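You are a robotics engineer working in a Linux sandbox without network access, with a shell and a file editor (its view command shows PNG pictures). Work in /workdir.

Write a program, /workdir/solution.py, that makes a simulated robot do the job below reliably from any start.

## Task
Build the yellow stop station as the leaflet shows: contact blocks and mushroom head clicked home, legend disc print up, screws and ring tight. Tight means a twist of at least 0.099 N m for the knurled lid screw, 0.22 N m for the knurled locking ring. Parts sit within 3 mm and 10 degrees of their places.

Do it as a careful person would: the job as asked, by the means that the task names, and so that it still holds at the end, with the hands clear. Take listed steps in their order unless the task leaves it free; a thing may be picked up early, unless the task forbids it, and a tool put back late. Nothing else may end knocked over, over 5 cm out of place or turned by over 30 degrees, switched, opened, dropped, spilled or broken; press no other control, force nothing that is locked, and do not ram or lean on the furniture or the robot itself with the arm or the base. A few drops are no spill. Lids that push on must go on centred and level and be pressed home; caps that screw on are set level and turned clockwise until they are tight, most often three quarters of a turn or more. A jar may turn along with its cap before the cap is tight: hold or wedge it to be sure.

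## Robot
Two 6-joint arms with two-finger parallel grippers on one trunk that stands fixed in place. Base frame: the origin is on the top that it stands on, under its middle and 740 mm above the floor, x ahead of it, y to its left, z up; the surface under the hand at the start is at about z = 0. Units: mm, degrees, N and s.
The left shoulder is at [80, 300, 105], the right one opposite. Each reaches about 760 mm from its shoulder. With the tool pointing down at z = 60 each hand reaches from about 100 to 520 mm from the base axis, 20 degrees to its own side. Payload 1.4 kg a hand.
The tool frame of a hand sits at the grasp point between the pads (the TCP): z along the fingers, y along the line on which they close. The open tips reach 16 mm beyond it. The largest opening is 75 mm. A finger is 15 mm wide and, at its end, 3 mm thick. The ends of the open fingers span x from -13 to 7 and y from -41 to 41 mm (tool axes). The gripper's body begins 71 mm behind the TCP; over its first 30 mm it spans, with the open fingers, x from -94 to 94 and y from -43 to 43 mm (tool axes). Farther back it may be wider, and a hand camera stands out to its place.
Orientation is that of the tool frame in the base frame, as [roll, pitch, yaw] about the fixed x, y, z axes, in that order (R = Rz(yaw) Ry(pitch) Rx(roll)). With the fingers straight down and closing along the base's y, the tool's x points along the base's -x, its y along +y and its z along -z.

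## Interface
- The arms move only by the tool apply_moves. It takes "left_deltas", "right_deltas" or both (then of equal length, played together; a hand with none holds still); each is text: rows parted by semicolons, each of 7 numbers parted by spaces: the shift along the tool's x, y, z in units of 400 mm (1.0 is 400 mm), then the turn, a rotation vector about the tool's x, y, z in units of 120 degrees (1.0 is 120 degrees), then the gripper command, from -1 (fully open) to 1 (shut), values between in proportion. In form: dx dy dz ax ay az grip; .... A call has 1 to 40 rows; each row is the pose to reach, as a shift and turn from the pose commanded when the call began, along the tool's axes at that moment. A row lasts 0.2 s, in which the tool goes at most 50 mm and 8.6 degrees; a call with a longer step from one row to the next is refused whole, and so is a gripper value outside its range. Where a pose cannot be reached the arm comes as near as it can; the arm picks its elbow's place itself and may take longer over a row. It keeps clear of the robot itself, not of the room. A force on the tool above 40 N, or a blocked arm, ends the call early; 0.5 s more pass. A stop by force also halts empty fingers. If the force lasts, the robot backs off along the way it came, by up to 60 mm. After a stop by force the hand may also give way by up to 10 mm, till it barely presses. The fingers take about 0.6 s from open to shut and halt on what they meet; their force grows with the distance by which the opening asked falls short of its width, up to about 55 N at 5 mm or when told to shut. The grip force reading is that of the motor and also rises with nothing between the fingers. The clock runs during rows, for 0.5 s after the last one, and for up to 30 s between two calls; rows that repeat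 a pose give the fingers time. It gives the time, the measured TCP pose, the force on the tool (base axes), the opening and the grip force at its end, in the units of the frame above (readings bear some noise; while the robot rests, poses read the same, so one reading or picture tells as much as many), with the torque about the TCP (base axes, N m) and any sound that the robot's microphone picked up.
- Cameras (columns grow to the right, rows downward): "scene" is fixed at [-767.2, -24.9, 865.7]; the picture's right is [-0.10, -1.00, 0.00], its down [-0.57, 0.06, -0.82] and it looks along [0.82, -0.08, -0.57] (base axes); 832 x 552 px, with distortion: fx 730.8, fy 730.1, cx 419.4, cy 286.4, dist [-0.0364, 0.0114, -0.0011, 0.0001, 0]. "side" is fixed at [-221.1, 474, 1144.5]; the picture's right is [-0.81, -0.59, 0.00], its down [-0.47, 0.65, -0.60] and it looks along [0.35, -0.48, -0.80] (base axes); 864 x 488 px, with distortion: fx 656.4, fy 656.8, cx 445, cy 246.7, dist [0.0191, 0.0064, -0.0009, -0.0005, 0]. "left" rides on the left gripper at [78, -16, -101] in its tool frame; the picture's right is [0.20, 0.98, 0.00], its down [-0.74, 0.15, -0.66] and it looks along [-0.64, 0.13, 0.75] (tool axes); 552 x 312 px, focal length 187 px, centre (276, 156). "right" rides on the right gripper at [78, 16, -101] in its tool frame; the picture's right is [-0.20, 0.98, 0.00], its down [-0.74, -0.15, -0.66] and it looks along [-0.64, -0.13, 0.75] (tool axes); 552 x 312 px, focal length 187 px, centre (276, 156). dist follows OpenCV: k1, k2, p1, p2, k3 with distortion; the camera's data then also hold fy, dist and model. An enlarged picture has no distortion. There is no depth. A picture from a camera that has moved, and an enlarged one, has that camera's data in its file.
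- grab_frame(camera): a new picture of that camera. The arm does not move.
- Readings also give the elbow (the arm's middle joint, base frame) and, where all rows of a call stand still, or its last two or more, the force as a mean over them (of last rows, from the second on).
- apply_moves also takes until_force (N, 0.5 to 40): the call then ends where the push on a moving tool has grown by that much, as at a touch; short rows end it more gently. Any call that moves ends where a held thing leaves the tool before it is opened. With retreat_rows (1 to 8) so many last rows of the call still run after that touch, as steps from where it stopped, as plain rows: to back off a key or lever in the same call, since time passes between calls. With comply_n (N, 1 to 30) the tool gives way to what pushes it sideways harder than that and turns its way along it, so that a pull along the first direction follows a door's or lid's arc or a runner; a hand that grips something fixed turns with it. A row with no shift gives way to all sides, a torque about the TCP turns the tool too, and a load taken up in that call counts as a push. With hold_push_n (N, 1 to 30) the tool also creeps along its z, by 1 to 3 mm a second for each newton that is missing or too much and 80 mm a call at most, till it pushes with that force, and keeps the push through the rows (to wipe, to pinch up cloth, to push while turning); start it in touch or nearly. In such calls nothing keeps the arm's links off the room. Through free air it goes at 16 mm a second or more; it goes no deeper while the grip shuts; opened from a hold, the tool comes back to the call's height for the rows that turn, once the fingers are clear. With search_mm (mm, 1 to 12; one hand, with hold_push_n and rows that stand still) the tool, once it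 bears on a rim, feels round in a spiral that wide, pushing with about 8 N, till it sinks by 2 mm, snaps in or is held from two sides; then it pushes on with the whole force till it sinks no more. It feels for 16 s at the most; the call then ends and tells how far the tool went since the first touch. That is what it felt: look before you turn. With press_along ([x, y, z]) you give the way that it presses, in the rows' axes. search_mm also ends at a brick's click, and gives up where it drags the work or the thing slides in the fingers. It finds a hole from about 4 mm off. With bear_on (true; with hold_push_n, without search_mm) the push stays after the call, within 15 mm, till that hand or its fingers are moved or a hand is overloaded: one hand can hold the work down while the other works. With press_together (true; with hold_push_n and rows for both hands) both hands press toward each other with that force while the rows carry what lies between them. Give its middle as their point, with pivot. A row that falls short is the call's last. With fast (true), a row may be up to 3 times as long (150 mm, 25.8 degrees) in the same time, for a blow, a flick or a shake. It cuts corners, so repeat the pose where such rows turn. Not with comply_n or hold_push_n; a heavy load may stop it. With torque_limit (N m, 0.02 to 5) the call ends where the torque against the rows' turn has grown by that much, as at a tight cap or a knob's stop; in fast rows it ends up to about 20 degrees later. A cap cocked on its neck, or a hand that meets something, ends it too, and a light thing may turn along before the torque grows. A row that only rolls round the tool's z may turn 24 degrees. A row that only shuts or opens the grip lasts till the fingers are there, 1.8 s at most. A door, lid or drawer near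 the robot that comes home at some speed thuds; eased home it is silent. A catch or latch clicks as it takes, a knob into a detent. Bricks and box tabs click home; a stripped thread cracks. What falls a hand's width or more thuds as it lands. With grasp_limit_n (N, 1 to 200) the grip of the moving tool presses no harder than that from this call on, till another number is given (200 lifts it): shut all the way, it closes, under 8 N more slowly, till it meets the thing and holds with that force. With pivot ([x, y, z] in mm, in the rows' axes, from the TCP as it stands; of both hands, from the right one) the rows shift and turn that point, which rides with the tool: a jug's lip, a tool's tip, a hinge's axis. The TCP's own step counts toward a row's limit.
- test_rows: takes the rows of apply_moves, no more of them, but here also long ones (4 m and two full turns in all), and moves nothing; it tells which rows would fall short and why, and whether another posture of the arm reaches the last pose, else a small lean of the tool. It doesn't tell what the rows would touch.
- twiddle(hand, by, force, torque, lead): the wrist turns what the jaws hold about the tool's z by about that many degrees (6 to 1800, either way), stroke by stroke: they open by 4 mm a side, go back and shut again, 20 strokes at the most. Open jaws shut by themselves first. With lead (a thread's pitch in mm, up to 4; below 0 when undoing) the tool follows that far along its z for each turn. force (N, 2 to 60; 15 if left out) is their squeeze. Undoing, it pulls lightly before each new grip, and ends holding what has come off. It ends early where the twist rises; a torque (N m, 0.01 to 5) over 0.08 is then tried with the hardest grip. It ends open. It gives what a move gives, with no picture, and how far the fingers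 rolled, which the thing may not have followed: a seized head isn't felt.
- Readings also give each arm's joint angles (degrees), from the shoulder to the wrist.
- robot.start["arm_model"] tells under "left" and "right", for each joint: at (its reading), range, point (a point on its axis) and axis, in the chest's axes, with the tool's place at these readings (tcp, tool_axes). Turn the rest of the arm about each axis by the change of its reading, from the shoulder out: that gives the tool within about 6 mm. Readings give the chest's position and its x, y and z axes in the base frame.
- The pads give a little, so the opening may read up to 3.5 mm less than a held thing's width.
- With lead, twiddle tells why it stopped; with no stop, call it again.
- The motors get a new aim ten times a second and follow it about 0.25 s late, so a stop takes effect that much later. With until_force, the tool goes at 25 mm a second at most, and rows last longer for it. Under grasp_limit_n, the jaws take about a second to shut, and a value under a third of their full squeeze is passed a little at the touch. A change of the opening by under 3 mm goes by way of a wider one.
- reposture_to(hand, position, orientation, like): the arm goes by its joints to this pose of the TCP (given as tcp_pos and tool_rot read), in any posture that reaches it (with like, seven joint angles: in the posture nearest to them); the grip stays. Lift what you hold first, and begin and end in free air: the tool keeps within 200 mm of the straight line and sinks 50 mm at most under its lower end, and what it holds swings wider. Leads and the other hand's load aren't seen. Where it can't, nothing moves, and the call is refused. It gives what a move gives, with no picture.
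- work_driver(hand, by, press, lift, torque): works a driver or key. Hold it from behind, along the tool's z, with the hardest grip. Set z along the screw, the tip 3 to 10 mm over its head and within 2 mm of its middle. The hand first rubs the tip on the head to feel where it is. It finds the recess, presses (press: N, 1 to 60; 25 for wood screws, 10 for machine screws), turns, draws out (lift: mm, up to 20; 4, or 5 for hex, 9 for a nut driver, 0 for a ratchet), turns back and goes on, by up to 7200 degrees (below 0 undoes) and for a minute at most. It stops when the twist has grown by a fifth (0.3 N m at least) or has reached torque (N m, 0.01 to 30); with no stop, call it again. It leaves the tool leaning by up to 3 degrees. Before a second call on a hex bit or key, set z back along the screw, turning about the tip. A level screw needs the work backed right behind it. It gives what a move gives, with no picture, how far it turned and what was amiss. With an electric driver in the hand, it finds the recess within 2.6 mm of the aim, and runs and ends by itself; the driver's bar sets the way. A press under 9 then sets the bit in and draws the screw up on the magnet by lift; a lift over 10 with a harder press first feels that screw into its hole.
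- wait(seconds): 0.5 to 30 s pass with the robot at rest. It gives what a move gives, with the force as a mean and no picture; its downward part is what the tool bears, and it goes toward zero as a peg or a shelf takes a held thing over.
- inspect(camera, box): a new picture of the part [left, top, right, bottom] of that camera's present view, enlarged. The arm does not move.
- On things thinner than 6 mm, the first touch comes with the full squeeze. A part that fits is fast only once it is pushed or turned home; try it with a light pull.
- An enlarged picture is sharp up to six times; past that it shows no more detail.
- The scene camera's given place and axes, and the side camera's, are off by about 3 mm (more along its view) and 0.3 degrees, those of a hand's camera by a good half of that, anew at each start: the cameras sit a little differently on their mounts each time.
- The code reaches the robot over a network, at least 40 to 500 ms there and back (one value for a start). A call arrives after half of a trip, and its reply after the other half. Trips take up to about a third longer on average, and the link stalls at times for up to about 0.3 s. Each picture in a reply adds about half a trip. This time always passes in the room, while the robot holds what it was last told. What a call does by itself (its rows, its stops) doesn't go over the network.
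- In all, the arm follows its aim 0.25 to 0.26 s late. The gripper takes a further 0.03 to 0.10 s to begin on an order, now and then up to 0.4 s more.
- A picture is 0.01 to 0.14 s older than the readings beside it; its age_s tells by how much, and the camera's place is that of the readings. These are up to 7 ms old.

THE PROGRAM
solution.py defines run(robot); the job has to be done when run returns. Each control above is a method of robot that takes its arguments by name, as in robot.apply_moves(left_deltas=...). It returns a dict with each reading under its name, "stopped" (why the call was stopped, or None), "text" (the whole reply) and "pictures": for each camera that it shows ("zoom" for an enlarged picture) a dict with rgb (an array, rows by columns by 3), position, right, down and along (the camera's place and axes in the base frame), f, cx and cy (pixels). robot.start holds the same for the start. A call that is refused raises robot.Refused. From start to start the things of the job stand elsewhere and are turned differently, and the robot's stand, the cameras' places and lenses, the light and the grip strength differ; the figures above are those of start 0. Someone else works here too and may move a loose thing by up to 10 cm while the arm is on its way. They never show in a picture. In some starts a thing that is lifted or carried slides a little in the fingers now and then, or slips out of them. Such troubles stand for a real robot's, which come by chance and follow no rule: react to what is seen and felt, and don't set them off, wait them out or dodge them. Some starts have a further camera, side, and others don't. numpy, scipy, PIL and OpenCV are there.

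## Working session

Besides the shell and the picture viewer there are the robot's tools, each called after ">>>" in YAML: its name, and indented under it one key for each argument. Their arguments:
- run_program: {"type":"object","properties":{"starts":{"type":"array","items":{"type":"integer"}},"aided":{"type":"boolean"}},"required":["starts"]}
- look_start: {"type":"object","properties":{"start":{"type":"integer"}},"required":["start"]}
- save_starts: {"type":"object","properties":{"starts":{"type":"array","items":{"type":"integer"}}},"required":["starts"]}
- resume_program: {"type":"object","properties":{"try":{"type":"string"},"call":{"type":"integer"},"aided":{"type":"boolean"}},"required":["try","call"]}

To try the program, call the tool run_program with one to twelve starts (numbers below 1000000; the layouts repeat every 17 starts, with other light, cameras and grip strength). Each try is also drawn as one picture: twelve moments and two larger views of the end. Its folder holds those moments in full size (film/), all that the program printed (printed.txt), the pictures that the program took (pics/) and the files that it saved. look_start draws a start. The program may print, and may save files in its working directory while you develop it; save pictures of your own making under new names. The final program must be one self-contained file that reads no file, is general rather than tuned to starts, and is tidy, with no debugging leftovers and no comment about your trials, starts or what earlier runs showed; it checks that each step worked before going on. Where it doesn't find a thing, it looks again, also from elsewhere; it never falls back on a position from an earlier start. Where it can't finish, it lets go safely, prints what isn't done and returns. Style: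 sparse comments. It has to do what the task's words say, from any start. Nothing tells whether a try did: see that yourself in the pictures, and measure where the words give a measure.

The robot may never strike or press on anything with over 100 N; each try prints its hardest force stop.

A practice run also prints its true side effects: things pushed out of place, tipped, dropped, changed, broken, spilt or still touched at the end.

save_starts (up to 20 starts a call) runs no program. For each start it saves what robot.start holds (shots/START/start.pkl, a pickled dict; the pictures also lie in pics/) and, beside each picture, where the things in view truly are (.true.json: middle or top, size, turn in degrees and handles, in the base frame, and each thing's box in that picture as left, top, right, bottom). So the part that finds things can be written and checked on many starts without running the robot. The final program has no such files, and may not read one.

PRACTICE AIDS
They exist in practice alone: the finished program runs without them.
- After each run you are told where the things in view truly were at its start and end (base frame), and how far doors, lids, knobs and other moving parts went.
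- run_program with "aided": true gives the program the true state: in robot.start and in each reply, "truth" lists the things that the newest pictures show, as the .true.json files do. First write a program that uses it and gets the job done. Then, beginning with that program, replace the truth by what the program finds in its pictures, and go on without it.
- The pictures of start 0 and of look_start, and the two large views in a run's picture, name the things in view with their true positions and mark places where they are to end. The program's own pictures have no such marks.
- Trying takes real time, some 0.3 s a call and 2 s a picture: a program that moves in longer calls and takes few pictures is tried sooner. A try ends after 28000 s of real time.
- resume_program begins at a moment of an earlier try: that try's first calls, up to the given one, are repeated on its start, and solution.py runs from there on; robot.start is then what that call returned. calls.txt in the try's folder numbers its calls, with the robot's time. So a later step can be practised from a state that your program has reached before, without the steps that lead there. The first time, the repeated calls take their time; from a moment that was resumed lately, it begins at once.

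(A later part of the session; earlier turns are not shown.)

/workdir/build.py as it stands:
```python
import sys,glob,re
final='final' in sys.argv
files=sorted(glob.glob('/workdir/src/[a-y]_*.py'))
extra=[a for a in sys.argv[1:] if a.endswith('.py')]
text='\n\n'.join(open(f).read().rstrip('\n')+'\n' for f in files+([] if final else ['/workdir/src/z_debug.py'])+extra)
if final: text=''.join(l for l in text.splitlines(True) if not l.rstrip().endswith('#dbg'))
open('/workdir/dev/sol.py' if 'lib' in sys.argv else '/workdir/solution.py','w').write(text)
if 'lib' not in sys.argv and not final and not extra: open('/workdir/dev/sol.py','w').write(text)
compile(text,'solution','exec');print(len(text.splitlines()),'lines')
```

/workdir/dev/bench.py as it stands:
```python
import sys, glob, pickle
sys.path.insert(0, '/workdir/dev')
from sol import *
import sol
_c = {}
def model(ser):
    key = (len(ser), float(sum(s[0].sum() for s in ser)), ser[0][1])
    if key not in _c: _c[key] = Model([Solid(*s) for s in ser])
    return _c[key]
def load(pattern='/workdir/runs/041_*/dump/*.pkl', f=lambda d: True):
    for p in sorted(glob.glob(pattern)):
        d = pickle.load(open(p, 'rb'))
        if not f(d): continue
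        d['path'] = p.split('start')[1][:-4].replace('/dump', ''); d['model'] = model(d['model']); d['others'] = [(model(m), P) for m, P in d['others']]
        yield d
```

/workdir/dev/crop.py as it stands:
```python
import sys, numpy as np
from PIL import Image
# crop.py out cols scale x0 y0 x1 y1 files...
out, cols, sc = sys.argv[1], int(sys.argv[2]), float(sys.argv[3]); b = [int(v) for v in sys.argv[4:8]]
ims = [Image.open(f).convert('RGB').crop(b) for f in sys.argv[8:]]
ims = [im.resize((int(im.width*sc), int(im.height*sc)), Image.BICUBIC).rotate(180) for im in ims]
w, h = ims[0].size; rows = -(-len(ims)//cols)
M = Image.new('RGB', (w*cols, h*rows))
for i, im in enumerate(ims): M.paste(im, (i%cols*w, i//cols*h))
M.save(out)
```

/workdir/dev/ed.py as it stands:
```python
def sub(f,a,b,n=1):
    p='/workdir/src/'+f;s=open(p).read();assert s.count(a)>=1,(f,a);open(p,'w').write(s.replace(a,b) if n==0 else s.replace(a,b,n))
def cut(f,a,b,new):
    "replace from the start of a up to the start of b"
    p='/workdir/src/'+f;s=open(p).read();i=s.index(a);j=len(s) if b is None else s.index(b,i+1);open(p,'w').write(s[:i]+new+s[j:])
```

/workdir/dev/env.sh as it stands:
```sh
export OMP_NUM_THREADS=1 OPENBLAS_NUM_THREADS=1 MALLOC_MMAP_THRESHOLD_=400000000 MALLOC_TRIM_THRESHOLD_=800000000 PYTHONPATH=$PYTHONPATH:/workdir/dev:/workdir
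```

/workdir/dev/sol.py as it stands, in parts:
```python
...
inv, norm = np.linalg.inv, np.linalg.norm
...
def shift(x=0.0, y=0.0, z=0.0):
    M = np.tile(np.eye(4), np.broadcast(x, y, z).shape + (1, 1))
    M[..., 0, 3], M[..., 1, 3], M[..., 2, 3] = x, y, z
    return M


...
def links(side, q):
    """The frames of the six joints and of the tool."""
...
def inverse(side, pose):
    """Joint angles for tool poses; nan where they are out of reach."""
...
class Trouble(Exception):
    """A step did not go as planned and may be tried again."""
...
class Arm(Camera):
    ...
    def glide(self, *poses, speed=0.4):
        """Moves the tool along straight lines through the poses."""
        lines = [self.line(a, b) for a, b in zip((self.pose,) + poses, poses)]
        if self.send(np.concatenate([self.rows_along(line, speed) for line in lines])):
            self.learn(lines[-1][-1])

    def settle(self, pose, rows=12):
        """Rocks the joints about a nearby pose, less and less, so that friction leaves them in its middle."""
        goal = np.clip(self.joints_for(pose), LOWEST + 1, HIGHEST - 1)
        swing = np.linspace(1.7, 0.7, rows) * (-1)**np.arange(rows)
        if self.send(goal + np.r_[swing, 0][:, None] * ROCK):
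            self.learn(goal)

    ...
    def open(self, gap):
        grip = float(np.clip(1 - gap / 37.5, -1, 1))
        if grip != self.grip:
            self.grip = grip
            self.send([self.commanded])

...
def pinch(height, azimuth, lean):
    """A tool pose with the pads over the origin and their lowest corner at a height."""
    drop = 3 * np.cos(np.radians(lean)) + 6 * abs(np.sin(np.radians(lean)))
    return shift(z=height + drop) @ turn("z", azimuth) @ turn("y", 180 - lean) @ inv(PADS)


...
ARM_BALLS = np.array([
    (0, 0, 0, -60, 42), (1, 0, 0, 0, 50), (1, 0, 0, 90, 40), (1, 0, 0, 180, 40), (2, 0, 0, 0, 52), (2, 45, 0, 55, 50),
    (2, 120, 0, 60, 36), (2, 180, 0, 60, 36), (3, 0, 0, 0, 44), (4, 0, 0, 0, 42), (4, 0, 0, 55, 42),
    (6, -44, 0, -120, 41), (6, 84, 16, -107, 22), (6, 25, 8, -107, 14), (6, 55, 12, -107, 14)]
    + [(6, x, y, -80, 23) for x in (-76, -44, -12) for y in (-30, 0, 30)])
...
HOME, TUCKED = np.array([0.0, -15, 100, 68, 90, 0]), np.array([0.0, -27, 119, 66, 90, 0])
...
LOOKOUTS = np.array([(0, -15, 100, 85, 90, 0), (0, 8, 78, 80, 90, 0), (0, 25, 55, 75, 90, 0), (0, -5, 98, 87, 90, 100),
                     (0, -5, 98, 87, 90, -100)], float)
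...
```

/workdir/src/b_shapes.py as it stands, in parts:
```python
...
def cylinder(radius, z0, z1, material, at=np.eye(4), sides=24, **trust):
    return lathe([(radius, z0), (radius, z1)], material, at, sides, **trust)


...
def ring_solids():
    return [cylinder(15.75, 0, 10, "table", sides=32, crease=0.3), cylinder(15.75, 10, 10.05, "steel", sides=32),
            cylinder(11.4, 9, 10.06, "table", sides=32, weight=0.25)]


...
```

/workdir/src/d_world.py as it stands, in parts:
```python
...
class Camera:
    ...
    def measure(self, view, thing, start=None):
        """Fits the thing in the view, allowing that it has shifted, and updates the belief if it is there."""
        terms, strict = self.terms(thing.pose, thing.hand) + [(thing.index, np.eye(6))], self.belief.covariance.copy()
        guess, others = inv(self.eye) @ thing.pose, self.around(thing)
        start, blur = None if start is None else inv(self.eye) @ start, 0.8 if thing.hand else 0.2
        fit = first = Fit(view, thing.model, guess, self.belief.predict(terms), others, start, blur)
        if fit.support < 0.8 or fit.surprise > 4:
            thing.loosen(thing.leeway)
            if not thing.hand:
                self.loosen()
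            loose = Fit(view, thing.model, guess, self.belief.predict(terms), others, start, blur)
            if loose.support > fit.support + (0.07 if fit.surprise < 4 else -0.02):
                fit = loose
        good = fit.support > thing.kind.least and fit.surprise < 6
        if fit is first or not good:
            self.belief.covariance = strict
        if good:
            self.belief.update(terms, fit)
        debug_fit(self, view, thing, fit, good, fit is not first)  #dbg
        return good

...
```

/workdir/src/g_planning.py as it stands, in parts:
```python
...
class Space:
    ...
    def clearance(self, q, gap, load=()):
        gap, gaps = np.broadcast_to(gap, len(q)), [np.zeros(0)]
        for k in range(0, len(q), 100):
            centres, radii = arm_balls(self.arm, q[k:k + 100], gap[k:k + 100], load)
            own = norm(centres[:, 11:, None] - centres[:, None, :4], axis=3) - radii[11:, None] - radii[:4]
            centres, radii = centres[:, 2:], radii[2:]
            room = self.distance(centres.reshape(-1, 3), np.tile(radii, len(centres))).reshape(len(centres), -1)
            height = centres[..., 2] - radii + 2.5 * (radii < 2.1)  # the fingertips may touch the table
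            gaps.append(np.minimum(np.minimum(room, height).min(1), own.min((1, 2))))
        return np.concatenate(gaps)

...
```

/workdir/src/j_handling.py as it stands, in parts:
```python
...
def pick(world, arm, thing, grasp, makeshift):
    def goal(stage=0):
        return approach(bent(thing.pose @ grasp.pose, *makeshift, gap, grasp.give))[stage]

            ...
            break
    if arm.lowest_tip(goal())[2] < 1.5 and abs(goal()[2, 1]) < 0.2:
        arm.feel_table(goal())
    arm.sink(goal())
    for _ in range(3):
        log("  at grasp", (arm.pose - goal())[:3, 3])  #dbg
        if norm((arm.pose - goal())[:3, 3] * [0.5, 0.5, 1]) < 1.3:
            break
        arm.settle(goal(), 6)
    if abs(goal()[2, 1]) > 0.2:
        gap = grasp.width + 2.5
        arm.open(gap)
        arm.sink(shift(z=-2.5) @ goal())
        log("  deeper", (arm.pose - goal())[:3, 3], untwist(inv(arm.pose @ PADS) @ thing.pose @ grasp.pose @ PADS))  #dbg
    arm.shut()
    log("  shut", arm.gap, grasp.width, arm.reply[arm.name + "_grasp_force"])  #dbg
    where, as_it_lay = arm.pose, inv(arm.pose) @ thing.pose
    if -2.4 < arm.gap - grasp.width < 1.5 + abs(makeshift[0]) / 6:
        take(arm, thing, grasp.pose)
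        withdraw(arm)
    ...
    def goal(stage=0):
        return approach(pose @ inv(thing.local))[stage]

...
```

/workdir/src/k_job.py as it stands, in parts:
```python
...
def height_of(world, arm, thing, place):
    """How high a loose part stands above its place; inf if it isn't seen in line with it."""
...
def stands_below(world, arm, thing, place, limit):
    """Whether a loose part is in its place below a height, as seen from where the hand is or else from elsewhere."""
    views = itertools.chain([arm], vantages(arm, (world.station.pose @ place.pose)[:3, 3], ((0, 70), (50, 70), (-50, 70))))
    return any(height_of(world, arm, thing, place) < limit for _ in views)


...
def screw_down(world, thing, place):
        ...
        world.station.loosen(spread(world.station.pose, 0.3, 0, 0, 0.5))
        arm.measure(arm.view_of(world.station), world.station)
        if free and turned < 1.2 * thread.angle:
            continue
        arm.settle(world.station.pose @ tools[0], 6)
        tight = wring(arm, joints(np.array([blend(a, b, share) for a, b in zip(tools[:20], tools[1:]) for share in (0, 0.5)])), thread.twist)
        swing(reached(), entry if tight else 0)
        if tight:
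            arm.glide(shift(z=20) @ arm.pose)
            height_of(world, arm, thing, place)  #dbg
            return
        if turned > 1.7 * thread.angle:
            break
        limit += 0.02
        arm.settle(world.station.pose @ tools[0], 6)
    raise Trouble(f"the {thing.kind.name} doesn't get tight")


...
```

```bash
cd /workdir; . dev/env.sh; grep -n "ring(held)\|screw(held)" runs/041_start1107/log.txt | cut -c1-150 | tail -32; python3 dev/crop.py /tmp/m.png 3 2 150 40 410 290 runs/041_start1107/fits/{193,195,199,201}.jpg runs/041_start1114/fits/{183,187}.jpg
```

```text
275:  fit116 right screw(held) ok s=0.84 z=1.0 len=88 [-0.11 -0.19  0.11 -0.1  -1.08 -0.  ] ERR  -0.6  -0.7  -0.3 tilt 88.9/90 DEPTH 125 +1.3 +-1.2
277:  fit117 right screw(held) ok s=0.84 z=0.3 len=86 [ 0.02  0.    0.06  0.06 -0.03  0.  ] ERR   1.2   1.9   0.5 tilt 90.0/92 DEPTH 125 +1.2 +-1.2
290:  fit121 right screw(held) ok s=0.91 z=0.4 len=110 [-0.09 -0.09 -0.18 -0.01  0.    0.  ] ERR  -2.7  -0.1   0.8 tilt 90.0/90 DEPTH 139 -0.1 +-1.3
293:  fit123 right screw(held) ok s=0.87 z=0.4 len=100 [ 0.01 -0.    0.02  0.06  0.3   0.  ] ERR  -1.6  -1.1  -0.0 tilt 0.8/0 DEPTH 139 +3.1 +-1.9
295:  fit125 right screw(held) ok s=0.88 z=0.4 len=103 [ 0.02 -0.01  0.01  0.05  0.29  0.  ] ERR  -1.8  -1.0  -0.5 tilt 0.6/0 DEPTH 139 +3.4 +-1.9
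297:  fit127 right screw(held) ok s=0.85 z=0.4 len=100 [ 0.05 -0.01  0.04  0.03  0.12  0.  ] ERR  -1.4  -0.7  -0.2 tilt 0.4/1 DEPTH 139 +4.7 +-1.8
300:  fit129 right screw(held) ok s=0.82 z=0.3 len=82 [ 0.05 -0.01  0.02  0.03  0.09  0.  ] ERR  -1.2  -1.2  -0.4 tilt 0.3/1 DEPTH 139 +5.2 +-2.7
303:  fit131 right screw(held) ok s=0.79 z=0.2 len=61 [ 0.05 -0.01  0.01  0.01  0.06  0.  ] ERR  -0.8  -1.2  -0.0 tilt 0.3/1 DEPTH 139 +4.6 +-2.7
340:  fit145 right screw(held) ok s=0.80 z=0.9 len=88 [ 0.18 -0.12 -0.18 -0.17 -1.16 -0.  ] ERR   0.4  -0.4   0.3 tilt 89.4/91 DEPTH 125 +1.1 +-1.2
342:  fit146 right screw(held) ok s=0.81 z=0.3 len=89 [ 0.01 -0.03  0.01 -0.03 -0.06 -0.  ] ERR   2.2  -1.0  -1.3 tilt 89.7/91 DEPTH 125 +1.0 +-1.2
352:  fit150 right screw(held) ok s=0.88 z=0.7 len=112 [-0.12 -0.   -0.46  0.18  0.42  0.  ] ERR  -0.6   4.9  -0.1 tilt 90.6/90 DEPTH 139 +0.9 +-1.3
355:  fit152 right screw(held) ok s=0.84 z=0.4 len=100 [ 0.02  0.01 -0.04  0.07  0.25  0.  ] ERR  -3.5  -1.9  -0.5 tilt 0.6/0 DEPTH 139 +3.2 +-1.9
357:  fit154 right screw(held) ok s=0.77 z=0.3 len=100 [ 0.03 -0.01 -0.01  0.06  0.24  0.  ] ERR  -2.5  -2.6   0.2 tilt 0.4/1 DEPTH 139 +4.1 +-2.1
359:  fit156 right screw(held) ok s=0.73 z=0.4 len=103 [ 0.02 -0.01  0.04  0.04  0.2   0.  ] ERR  -2.6  -2.2  -0.5 tilt 0.6/1 DEPTH 139 +5.1 +-2.2
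362:  fit158 right screw(held) ok s=0.74 z=0.3 len=80 [ 0.06 -0.01  0.01  0.    0.09  0.  ] ERR  -3.3  -1.7   0.2 tilt 0.9/1 DEPTH 139 +5.1 +-2.7
365:  fit160 right screw(held) ok s=0.78 z=0.3 len=60 [ 0.05 -0.    0.02  0.01  0.11  0.  ] ERR  -2.8  -1.0   0.4 tilt 0.2/2 DEPTH 139 +5.2 +-2.9
427:  fit188 right ring(held) ok s=0.72 z=0.6 len=78 [ 0.1  -0.06  0.33 -0.14  0.3   0.  ] ERR  -2.0  -2.4   1.3 tilt 1.3/1 DEPTH 139 -0.8 +-1.7
429:  fit189 right ring(held) ok s=0.62 z=0.2 len=79 [ 0.    0.01  0.   -0.02  0.04  0.  ] ERR  -2.4  -3.2  -0.0 tilt 0.4/1 DEPTH 139 -0.3 +-1.7
439:  fit193 right ring(held) ok s=0.53 z=0.6 len=90 [-0.03 -0.08  0.07 -0.25  0.53  0.  ] ERR  -1.1  -3.4  -0.2 tilt 0.6/0 DEPTH 139 -0.8 +-1.7
442:  fit195 right ring(held) ok LOOSE s=0.64 z=0.8 len=102 [-1.14  0.29 -0.48  0.89  4.71  0.  ] ERR  -2.0  -2.0  -0.5 tilt 4.0/1 DEPTH 138 -1.9 +-2.
444:  fit197 right ring(held) ok s=0.60 z=0.6 len=99 [-0.35  0.2   0.53  0.19 -0.47 -0.  ] ERR  -3.4  -2.2  -0.1 tilt 0.6/4 DEPTH 138 -1.7 +-2.0
446:  fit199 right ring(held) ok s=0.46 z=0.6 len=101 [-0.02  0.02  0.16 -0.11 -0.48  0.  ] ERR  -3.6  -2.1   0.4 tilt 0.2/4 DEPTH 138 -2.2 +-1.9
449:  fit201 right ring(held) BAD s=0.43 z=0.4 len=107 [ 0.04 -0.02  0.03 -0.06 -0.3   0.  ] ERR  -3.4  -2.7   0.1 tilt 0.4/3 DEPTH 138 -2.3 +-2.0
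451:  fit202 right ring(held) ok s=0.49 z=0.6 len=105 [ 0.43 -0.11  0.42 -0.41 -4.52 -0.  ] ERR  -3.4  -2.7   0.1 tilt 0.4/3 DEPTH 138 -2.1 +-1.8
452:  fit203 right ring(held) ok s=0.50 z=0.1 len=107 [-0.01 -0.01  0.01 -0.08 -0.15  0.  ] ERR  -3.4  -2.7   0.5 tilt 4.4/3 DEPTH 137 -0.0 +-1.8
455:  fit205 right ring(held) ok s=0.52 z=0.2 len=114 [ 0.04  0.01 -0.01  0.05  0.04 -0.  ] ERR  -3.1  -2.8   0.6 tilt 0.3/1 DEPTH 137 -1.1 +-1.8
458:  fit207 right ring(held) ok s=0.52 z=0.4 len=119 [ 0.07  0.01 -0.01  0.04 -0.24 -0.  ] ERR  -3.8  -2.5   0.8 tilt 0.4/0 DEPTH 138 -1.5 +-1.8
```

View /tmp/m.png

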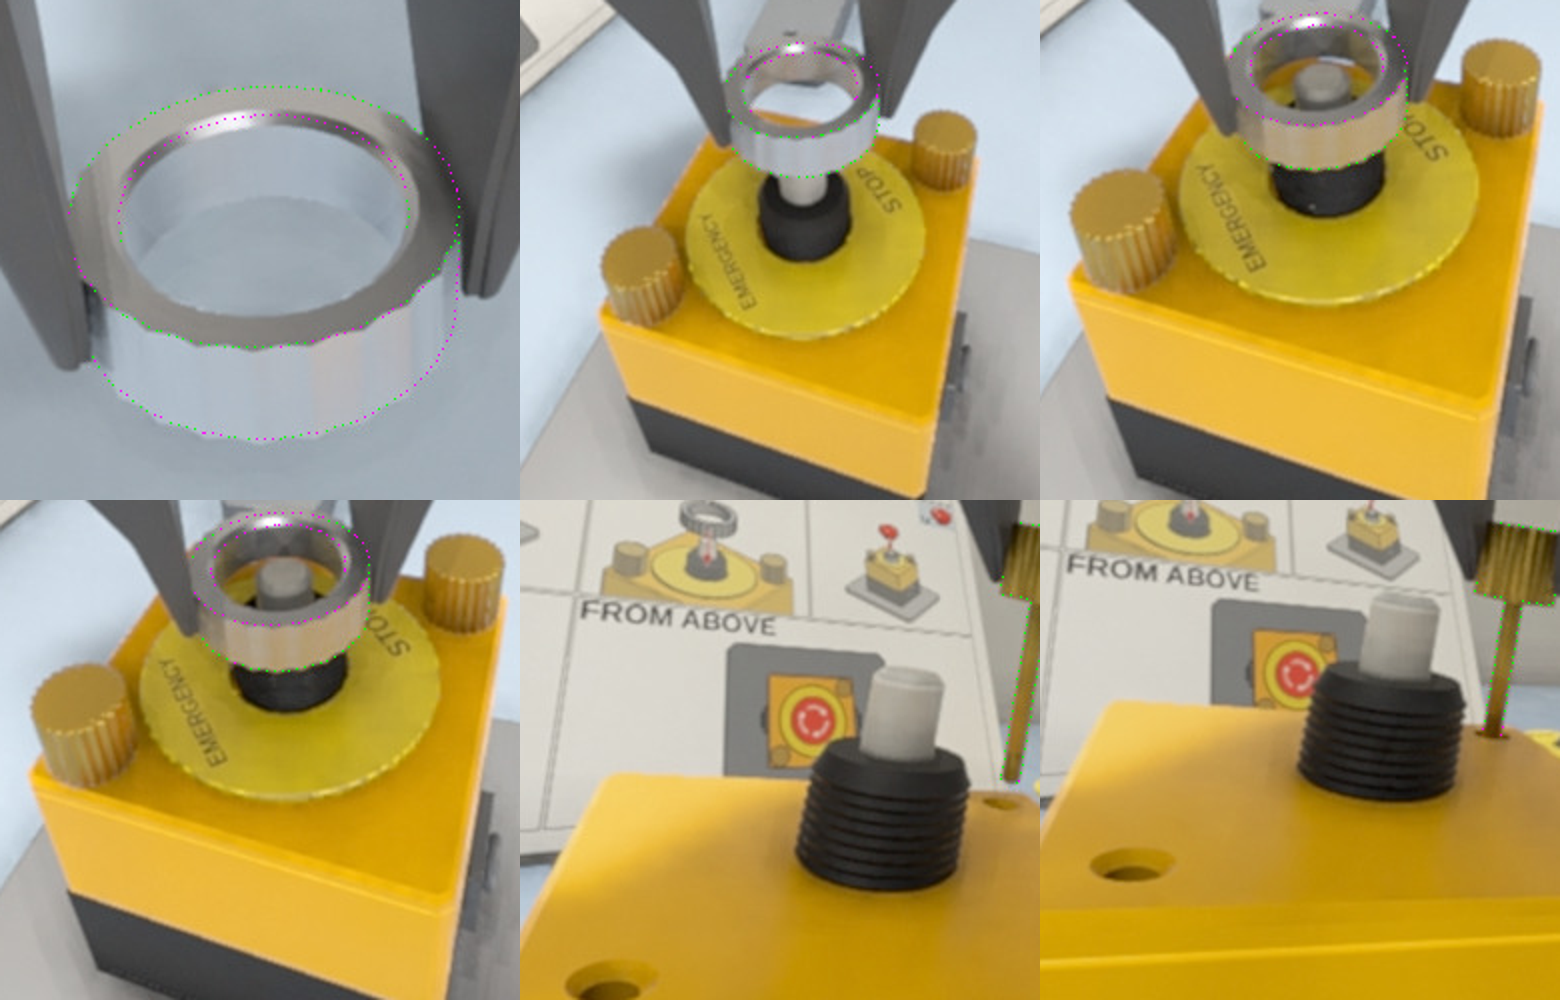

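```bash
cd /workdir; . dev/env.sh; cat > /tmp/e.py <<'E'
from ed import *
sub('d_world.py', '''            if loose.support > fit.support + (0.07 if fit.surprise < 4 else -0.02):
                fit = loose
        good = fit.support > thing.kind.least and fit.surprise < 6''', '''            if loose.support > fit.support + (-0.02 if fit.surprise > 4 else 0.15 if thing.hand else 0.07):
                fit = loose
        good = fit.support > thing.kind.least * (0.72 if thing.hand and fit is first else 1) and fit.surprise < 6''')
sub('b_shapes.py', 'cylinder(11.4, 9, 10.06, "table"', 'cylinder(11.4, 9, 10.06, "unknown"')
E
python3 /tmp/e.py; grep -n -B22 -A12 "red block was not grasped" runs/041_start1114/log.txt | cut -c1-170
```

```text
159-  miss [-1.05 -1.59 11.92 -0.33  0.35 -0.05]
160-  fit084 left base ok s=0.82 z=0.7 len=592 [-0.45  0.21 -0.02  0.02  0.   -0.07] ERR  -0.8   4.1  -0.2 tilt 0.1/0 DEPTH 157 +0.2 +-0.7
161-  fit085 left green block(held) ok s=0.74 z=0.4 len=115 [ 0.01 -0.03  0.08 -0.05  0.04  0.02] ERR  -2.1   3.8   1.4 tilt 0.3/1 DEPTH 148 +1.4 +-1.5
162-  miss [-0.42 -1.03 10.71 -0.21  0.18  0.06]
163-  SOUND left 269.1 ['heard: snap']
164-  press 14 F [2.3, -1.71, 12.7] z 56.4 ['heard: snap']
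165-  fit086 left base ok s=0.82 z=1.3 len=556 [-0.68  0.61 -0.12  0.02 -0.02 -0.12] ERR  -0.8   4.1  -0.2 tilt 0.1/0 DEPTH 151 +0.2 +-0.6
166-  fit087 left green block(held) ok s=0.72 z=0.4 len=106 [ 0.    0.03  0.08  0.01  0.07 -0.05] ERR  -2.2   3.2   2.0 tilt 0.1/1 DEPTH 148 +0.9 +-1.6
167-  lowered 0 [ 1.24  1.24  1.28  0.07 -0.04 -0.27] True
168-CHECKPOINT 172 DONE green block t=275
169-  plan red block [208.15 255.12  -0.  ] left total 7.7 direct lean 0 w 33.6 0.4 None tilt 0.00 up [-0. -0.  1.] 
170-    rec left red block [208.14 255.11  21.6 ] merit 0.96 [208.92 256.86   0.52] up [ 0. -0.  1.] 
171-  fit088 left red block ok s=0.94 z=1.8 len=193 [-0.31 -1.86  0.37 -0.19  0.   -0.1 ] ERR   3.6   2.3  -0.1 tilt 0.0/0 DEPTH 189 -0.5 +-1.6
172-  fit089 left red block ok s=0.85 z=0.9 len=187 [-0.07  0.45  0.35 -0.07 -0.01 -0.1 ] ERR   3.6   2.3  -0.0 tilt 0.0/0 DEPTH 162 -0.5 +-1.2
173-  STOP left 288.2 None ["left hand out of reach, approached as far as the arm can: row 4 (row 4: the arm would meet the robot's body; short by 5.0 mm and 1.0 degrees)
174-  at grasp [ 1.89 -0.31  7.73]
175-  STOP left 289.1 None ["left hand out of reach, approached as far as the arm can: row 1 (row 1: the arm would meet the robot's body; short by 4.0 mm and 1.0 degrees)
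176-  at grasp [ 1.89 -0.33  7.64]
177-  STOP left 289.9 None ["left hand out of reach, approached as far as the arm can: row 1 (row 1: the arm would meet the robot's body; short by 6.0 mm and 1.0 degrees)
178-  at grasp [ 1.79 -0.33  7.64]
179-  STOP left 290.8 None ["left hand out of reach, approached as far as the arm can: row 1 (row 1: the arm would meet the robot's body; short by 6.0 mm and 1.0 degrees)
180-  shut 6.7 33.6 58.1
181:TROUBLE the red block was not grasped t=293
182-    rec left lid [ 318. -132.   25.] merit 0.00
183-    rec left legend disc [ 306. -114.   31.] merit 0.00
184-    rec left red block [207. 258.  22.] merit 0.97 [207.07 256.58   0.36] up [ 0. -0.  1.] 
185-  fit090 left red block ok s=0.95 z=0.3 len=191 [-0.1   0.    0.16 -0.03 -0.04  0.03] ERR   3.0   2.7   0.0 tilt 0.0/0 DEPTH 202 -0.6 +-1.7
186-    rec left screw [ 336. -147.    8.] merit 0.00
187-    rec left screw [ 477. -177.    8.] merit 0.00
188-    rec left screw [ 384. -255.    8.] merit 0.00
189-  plan red block [207.2  256.48   0.01] left total 11.7 via table lean -12 w 33.6 0 None tilt 0.00 up [ 0. -0.  1.] 
190-    rec left red block [207.2  256.47  21.61] merit 0.96 [206.75 256.65   0.87] up [ 0.01 -0.    1.  ] 
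191-  fit091 left red block ok s=0.90 z=0.9 len=184 [ 0.3  -0.02  0.38 -0.05 -0.15  0.06] ERR   3.3   2.3   0.0 tilt 0.0/0 DEPTH 189 -1.5 +-1.6
192-  fit092 left red block ok LOOSE s=0.89 z=1.0 len=189 [-0.07 -0.11  0.79 -0.34 -0.47  0.03] ERR   3.6   2.2   0.0 tilt 0.1/0 DEPTH 161 -0.2 +-1.2
193-  at grasp [-0.33  0.16 -1.12]
```

```bash
cd /workdir; . dev/env.sh; grep -l "meet the robot" runs/0[2-4]*/log.txt; grep -c "meet the robot" runs/0[2-4]*/log.txt | grep -v ":0"; grep -n "288\.\|289\." runs/041_start1114/calls.txt | cut -c1-200 | head; python3 build.py lib >/dev/null; cat > /tmp/t4.py <<'E'
from sol import *
class A: pass
for lean in (0, -12, -25, 12):
  for yaw in (-30, 0, 30):
    P = shift(208+3-3, 255, 0) @ pinch(31, np.degrees(np.arctan2(-45, 148)) + yaw, lean)
    q = inverse('left', P)
    frames = links('left', q[None]); places = np.c_[ARM_BALLS[:, 1:4] * [1, -1, 1], np.ones(len(ARM_BALLS))]
    c = np.einsum("nsij,sj->nsi", frames[:, ARM_BALLS[:, 0], :3], places); r = ARM_BALLS[:, 4]
    own = norm(c[:, 11:, None] - c[:, None, :4], axis=3) - r[11:, None] - r[:4]
    print(lean, yaw, q, own.min(), np.unravel_index(own.argmin(), own.shape))
E
python3 /tmp/t4.py; grep -o "'name': 'contact block'.\{60\}" -m1 runs/041_start1114/printed.txt | head; python3 - <<'E'
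import pickle
d=pickle.load(open('/workdir/runs/041_start1114/dump/089.pkl','rb')); print([t for t in d['truth'] if 'block' in t['name']]); print(d['eye'])
E
```

```text
runs/024_start1026/log.txt
runs/041_start1114/log.txt
runs/024_start1026/log.txt:8
runs/041_start1114/log.txt:4
180:180 288.2 s apply_moves
181:181 289.1 s apply_moves
182:182 289.9 s apply_moves
685:685 1288.3 s apply_moves
686:686 1289.6 s apply_moves
0 -30 [-23.42 -14.65 135.73  58.91  90.    23.49] 5.89169358256801 (np.int64(0), np.int64(1), np.int64(1))
0 0 [-16.91 -13.52 134.91  58.61  90.     0.  ] -0.979669263077426 (np.int64(0), np.int64(1), np.int64(1))
0 30 [-10.4  -14.65 135.73  58.91  90.   -23.49] 30.503660908437737 (np.int64(0), np.int64(1), np.int64(1))
-12 -30 [-27.03  -2.39 128.71  64.99  85.95  19.48] 24.963967637185064 (np.int64(0), np.int64(1), np.int64(2))
-12 0 [-16.91  -0.61 127.02  65.59  90.    -0.  ] 22.056933066058832 (np.int64(0), np.int64(1), np.int64(2))
-12 30 [ -6.79  -2.39 128.71  64.99  94.05 -19.48] 48.26909481329041 (np.int64(0), np.int64(1), np.int64(2))
-25 -30 [-29.64  10.48 121.34  72.18  82.79  15.74] 28.012920540644302 (np.int64(0), np.int64(1), np.int64(2))
-25 0 [-16.91  12.57 118.9   73.54  90.    -0.  ] 29.403593713382108 (np.int64(0), np.int64(1), np.int64(2))
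-25 30 [ -4.18  10.48 121.34  72.18  97.21 -15.74] 49.18135447798015 (np.int64(0), np.int64(1), np.int64(2))
12 -30 [-18.02 -27.25 142.26  54.45  95.77  28.36] -12.30888933308794 (np.int64(0), np.int64(1), np.int64(1))
12 0 [-16.91 -27.51 142.48  53.04  90.    -0.  ] -29.155001153996153 (np.int64(0), np.int64(1), np.int64(1))
12 30 [-15.81 -27.25 142.26  54.45  84.23 -28.36] 16.851632032047476 (np.int64(0), np.int64(1), np.int64(1))
[{'name': 'contact block', 'centre': [204.0, 253.0, 22.0], 'size': [12.0, 34.0, 44.0], 'yaw': 163.0, 'tilt': 0, 'foot_top_z': [0.0, 44.0]}, {'name': 'contact block', 'centre': [305.0, 83.0, 35.0], 'size': [12.0, 34.0, 44.0], 'yaw': 74.0, 'tilt': 0, 'foot_top_z': [13.0, 57.0]}, {'name': 'contact block', 'centre': [310.0, 100.0, 35.0], 'size': [12.0, 34.0, 44.0], 'yaw': -107.0, 'tilt': 0, 'foot_top_z': [13.0, 57.0]}]
[[ 8.14855279e-02  7.50090993e-01  6.56295369e-01  1.29152986e+02]
 [ 9.96669967e-01 -6.33167088e-02 -5.13806542e-02  2.62070238e+02]
 [ 3.01429683e-03  6.58296663e-01 -7.52752561e-01  1.63013111e+02]
 [ 0.00000000e+00  0.00000000e+00  0.00000000e+00  1.00000000e+00]]
```

```bash
cd /workdir; . dev/env.sh; grep -h -B1 "  shut\|  deeper" runs/03[4-9]*/log.txt runs/04*/log.txt | grep "at grasp" | tr -d '[]' | awk '{d=sqrt($3*$3+$4*$4+$5*$5); printf "%.1f\n", d}' | sort -n | awk '{a[NR]=$1} END{print NR, a[int(NR/2)], a[int(NR*.9)], a[NR-4], a[NR-3],a[NR-2], a[NR-1], a[NR]}'; cat > /tmp/t4.py <<'E'
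from sol import *
for q in [TUCKED, HOME, *LOOKOUTS]:
    frames = links('left', q[None]); places = np.c_[ARM_BALLS[:, 1:4] * [1, -1, 1], np.ones(len(ARM_BALLS))]
    c = np.einsum("nsij,sj->nsi", frames[:, ARM_BALLS[:, 0], :3], places); r = ARM_BALLS[:, 4]
    own = norm(c[:, 11:, None] - c[:, None, :4], axis=3) - r[11:, None] - r[:4]
    print(q, own.min())
E
python3 /tmp/t4.py; cat dev/x22.py
```

```text
142 1.0 2.1 2.6 3.0 3.1 3.1 3.4
[  0. -27. 119.  66.  90.   0.] 44.373007829419805
[  0. -15. 100.  68.  90.   0.] 96.62436461095285
[  0. -15. 100.  85.  90.   0.] 53.62765700323334
[ 0.  8. 78. 80. 90.  0.] 98.7328443679591
[ 0. 25. 55. 75. 90.  0.] 145.2837419529372
[  0.  -5.  98.  87.  90. 100.] 145.18588978295045
[   0.   -5.   98.   87.   90. -100.] 145.18588978295045
def yaw_of(robot, arm, name):
    r = robot.inspect(camera=arm.name, box=[0, 0, 552, 312]); T = r['truth']
    T = T if isinstance(T, list) else T.get('things', T)
    if not DBG.get('once'): DBG['once'] = 1; log(str(T)[:1500])
    t = max((t for t in T if name in t['name']), key=lambda t: t.get('centre', t.get('middle'))[2]); return t.get('yaw', t.get('turn'))
_wring = wring
def wring(arm, path, twist):
    name = 'screw' if arm.gap < 30 else 'ring'
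    log('yaw before', yaw_of(arm.world.robot, arm, 'lid screw' if name == 'screw' else name)); r = _wring(arm, path, twist); log('yaw after', yaw_of(arm.world.robot, arm, 'lid screw' if name == 'screw' else name)); return r
def run(robot):
    robot = Counting(robot); world, thing, place = restore(robot)
    thread = THREADS[thing.kind]; arm = world.nearest_arm; name = 'lid screw' if thing.kind is SCREW else 'ring'
    screw_down(world, thing, place)
    def joints(poses, up=0.0):
        return arm.joints_for(shift(z=up) @ world.station.pose @ poses)
    (tools, entry), gap = widest_stroke(world, arm, thing, place, thread), thread.width + 9
    arm.sink(world.station.pose @ tools[entry], 20)
    arm.send(arm.rows_along(joints(tools[np.linspace(entry, 25, abs(25 - entry) + 1, dtype=int)], 1), 3.4), fast=True)
    arm.settle(world.station.pose @ tools[25], 6)
    lead = arm.lead(arm.pose[:3, 3], 8); arm.shut(); path = joints(tools)
    arm.send(path[25] + np.outer([0.3, 0.7, 1], lead))
    for ks in (range(24, 4, -1), range(6, 33)):
        felt = []
        for k in ks:
            arm.send([path[k] + lead]); T = np.array(arm.reply[arm.name + "_ft_torque"])
            felt.append((k * 3, yaw_of(robot, arm, name), T[2], (arm.commanded - arm.joints)[5] * STIFFNESS[5], arm.gap))
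        for row in np.array(felt).T: log(row)
    arm.open(gap)
```

```bash
cd /workdir; . dev/env.sh; cat > /tmp/e.py <<'E'
from ed import *
sub('g_planning.py', 'own.min((1, 2))))', 'own.min((1, 2)) - 8))')
sub('j_handling.py', '''        arm.settle(goal(), 6)
    if abs(goal()[2, 1]) > 0.2:''', '''        arm.settle(goal(), 6)
    if norm((arm.pose - goal())[:3, 3]) > 5.5:
        raise Trouble(f"the hand doesn't get to the {thing.kind.name}")
    if abs(goal()[2, 1]) > 0.2:''')
sub('k_job.py', '''            arm.glide(shift(z=20) @ arm.pose)
            height_of(world, arm, thing, place)  #dbg
            return
''', '''            arm.glide(shift(z=20) @ arm.pose)
            if stands_below(world, arm, thing, place, 4 + thread.start / 3):
                return
            raise Trouble(f"the {thing.kind.name} has jammed above its seat")
''')
E
python3 /tmp/e.py; python3 build.py
```

```text
2229 lines
```

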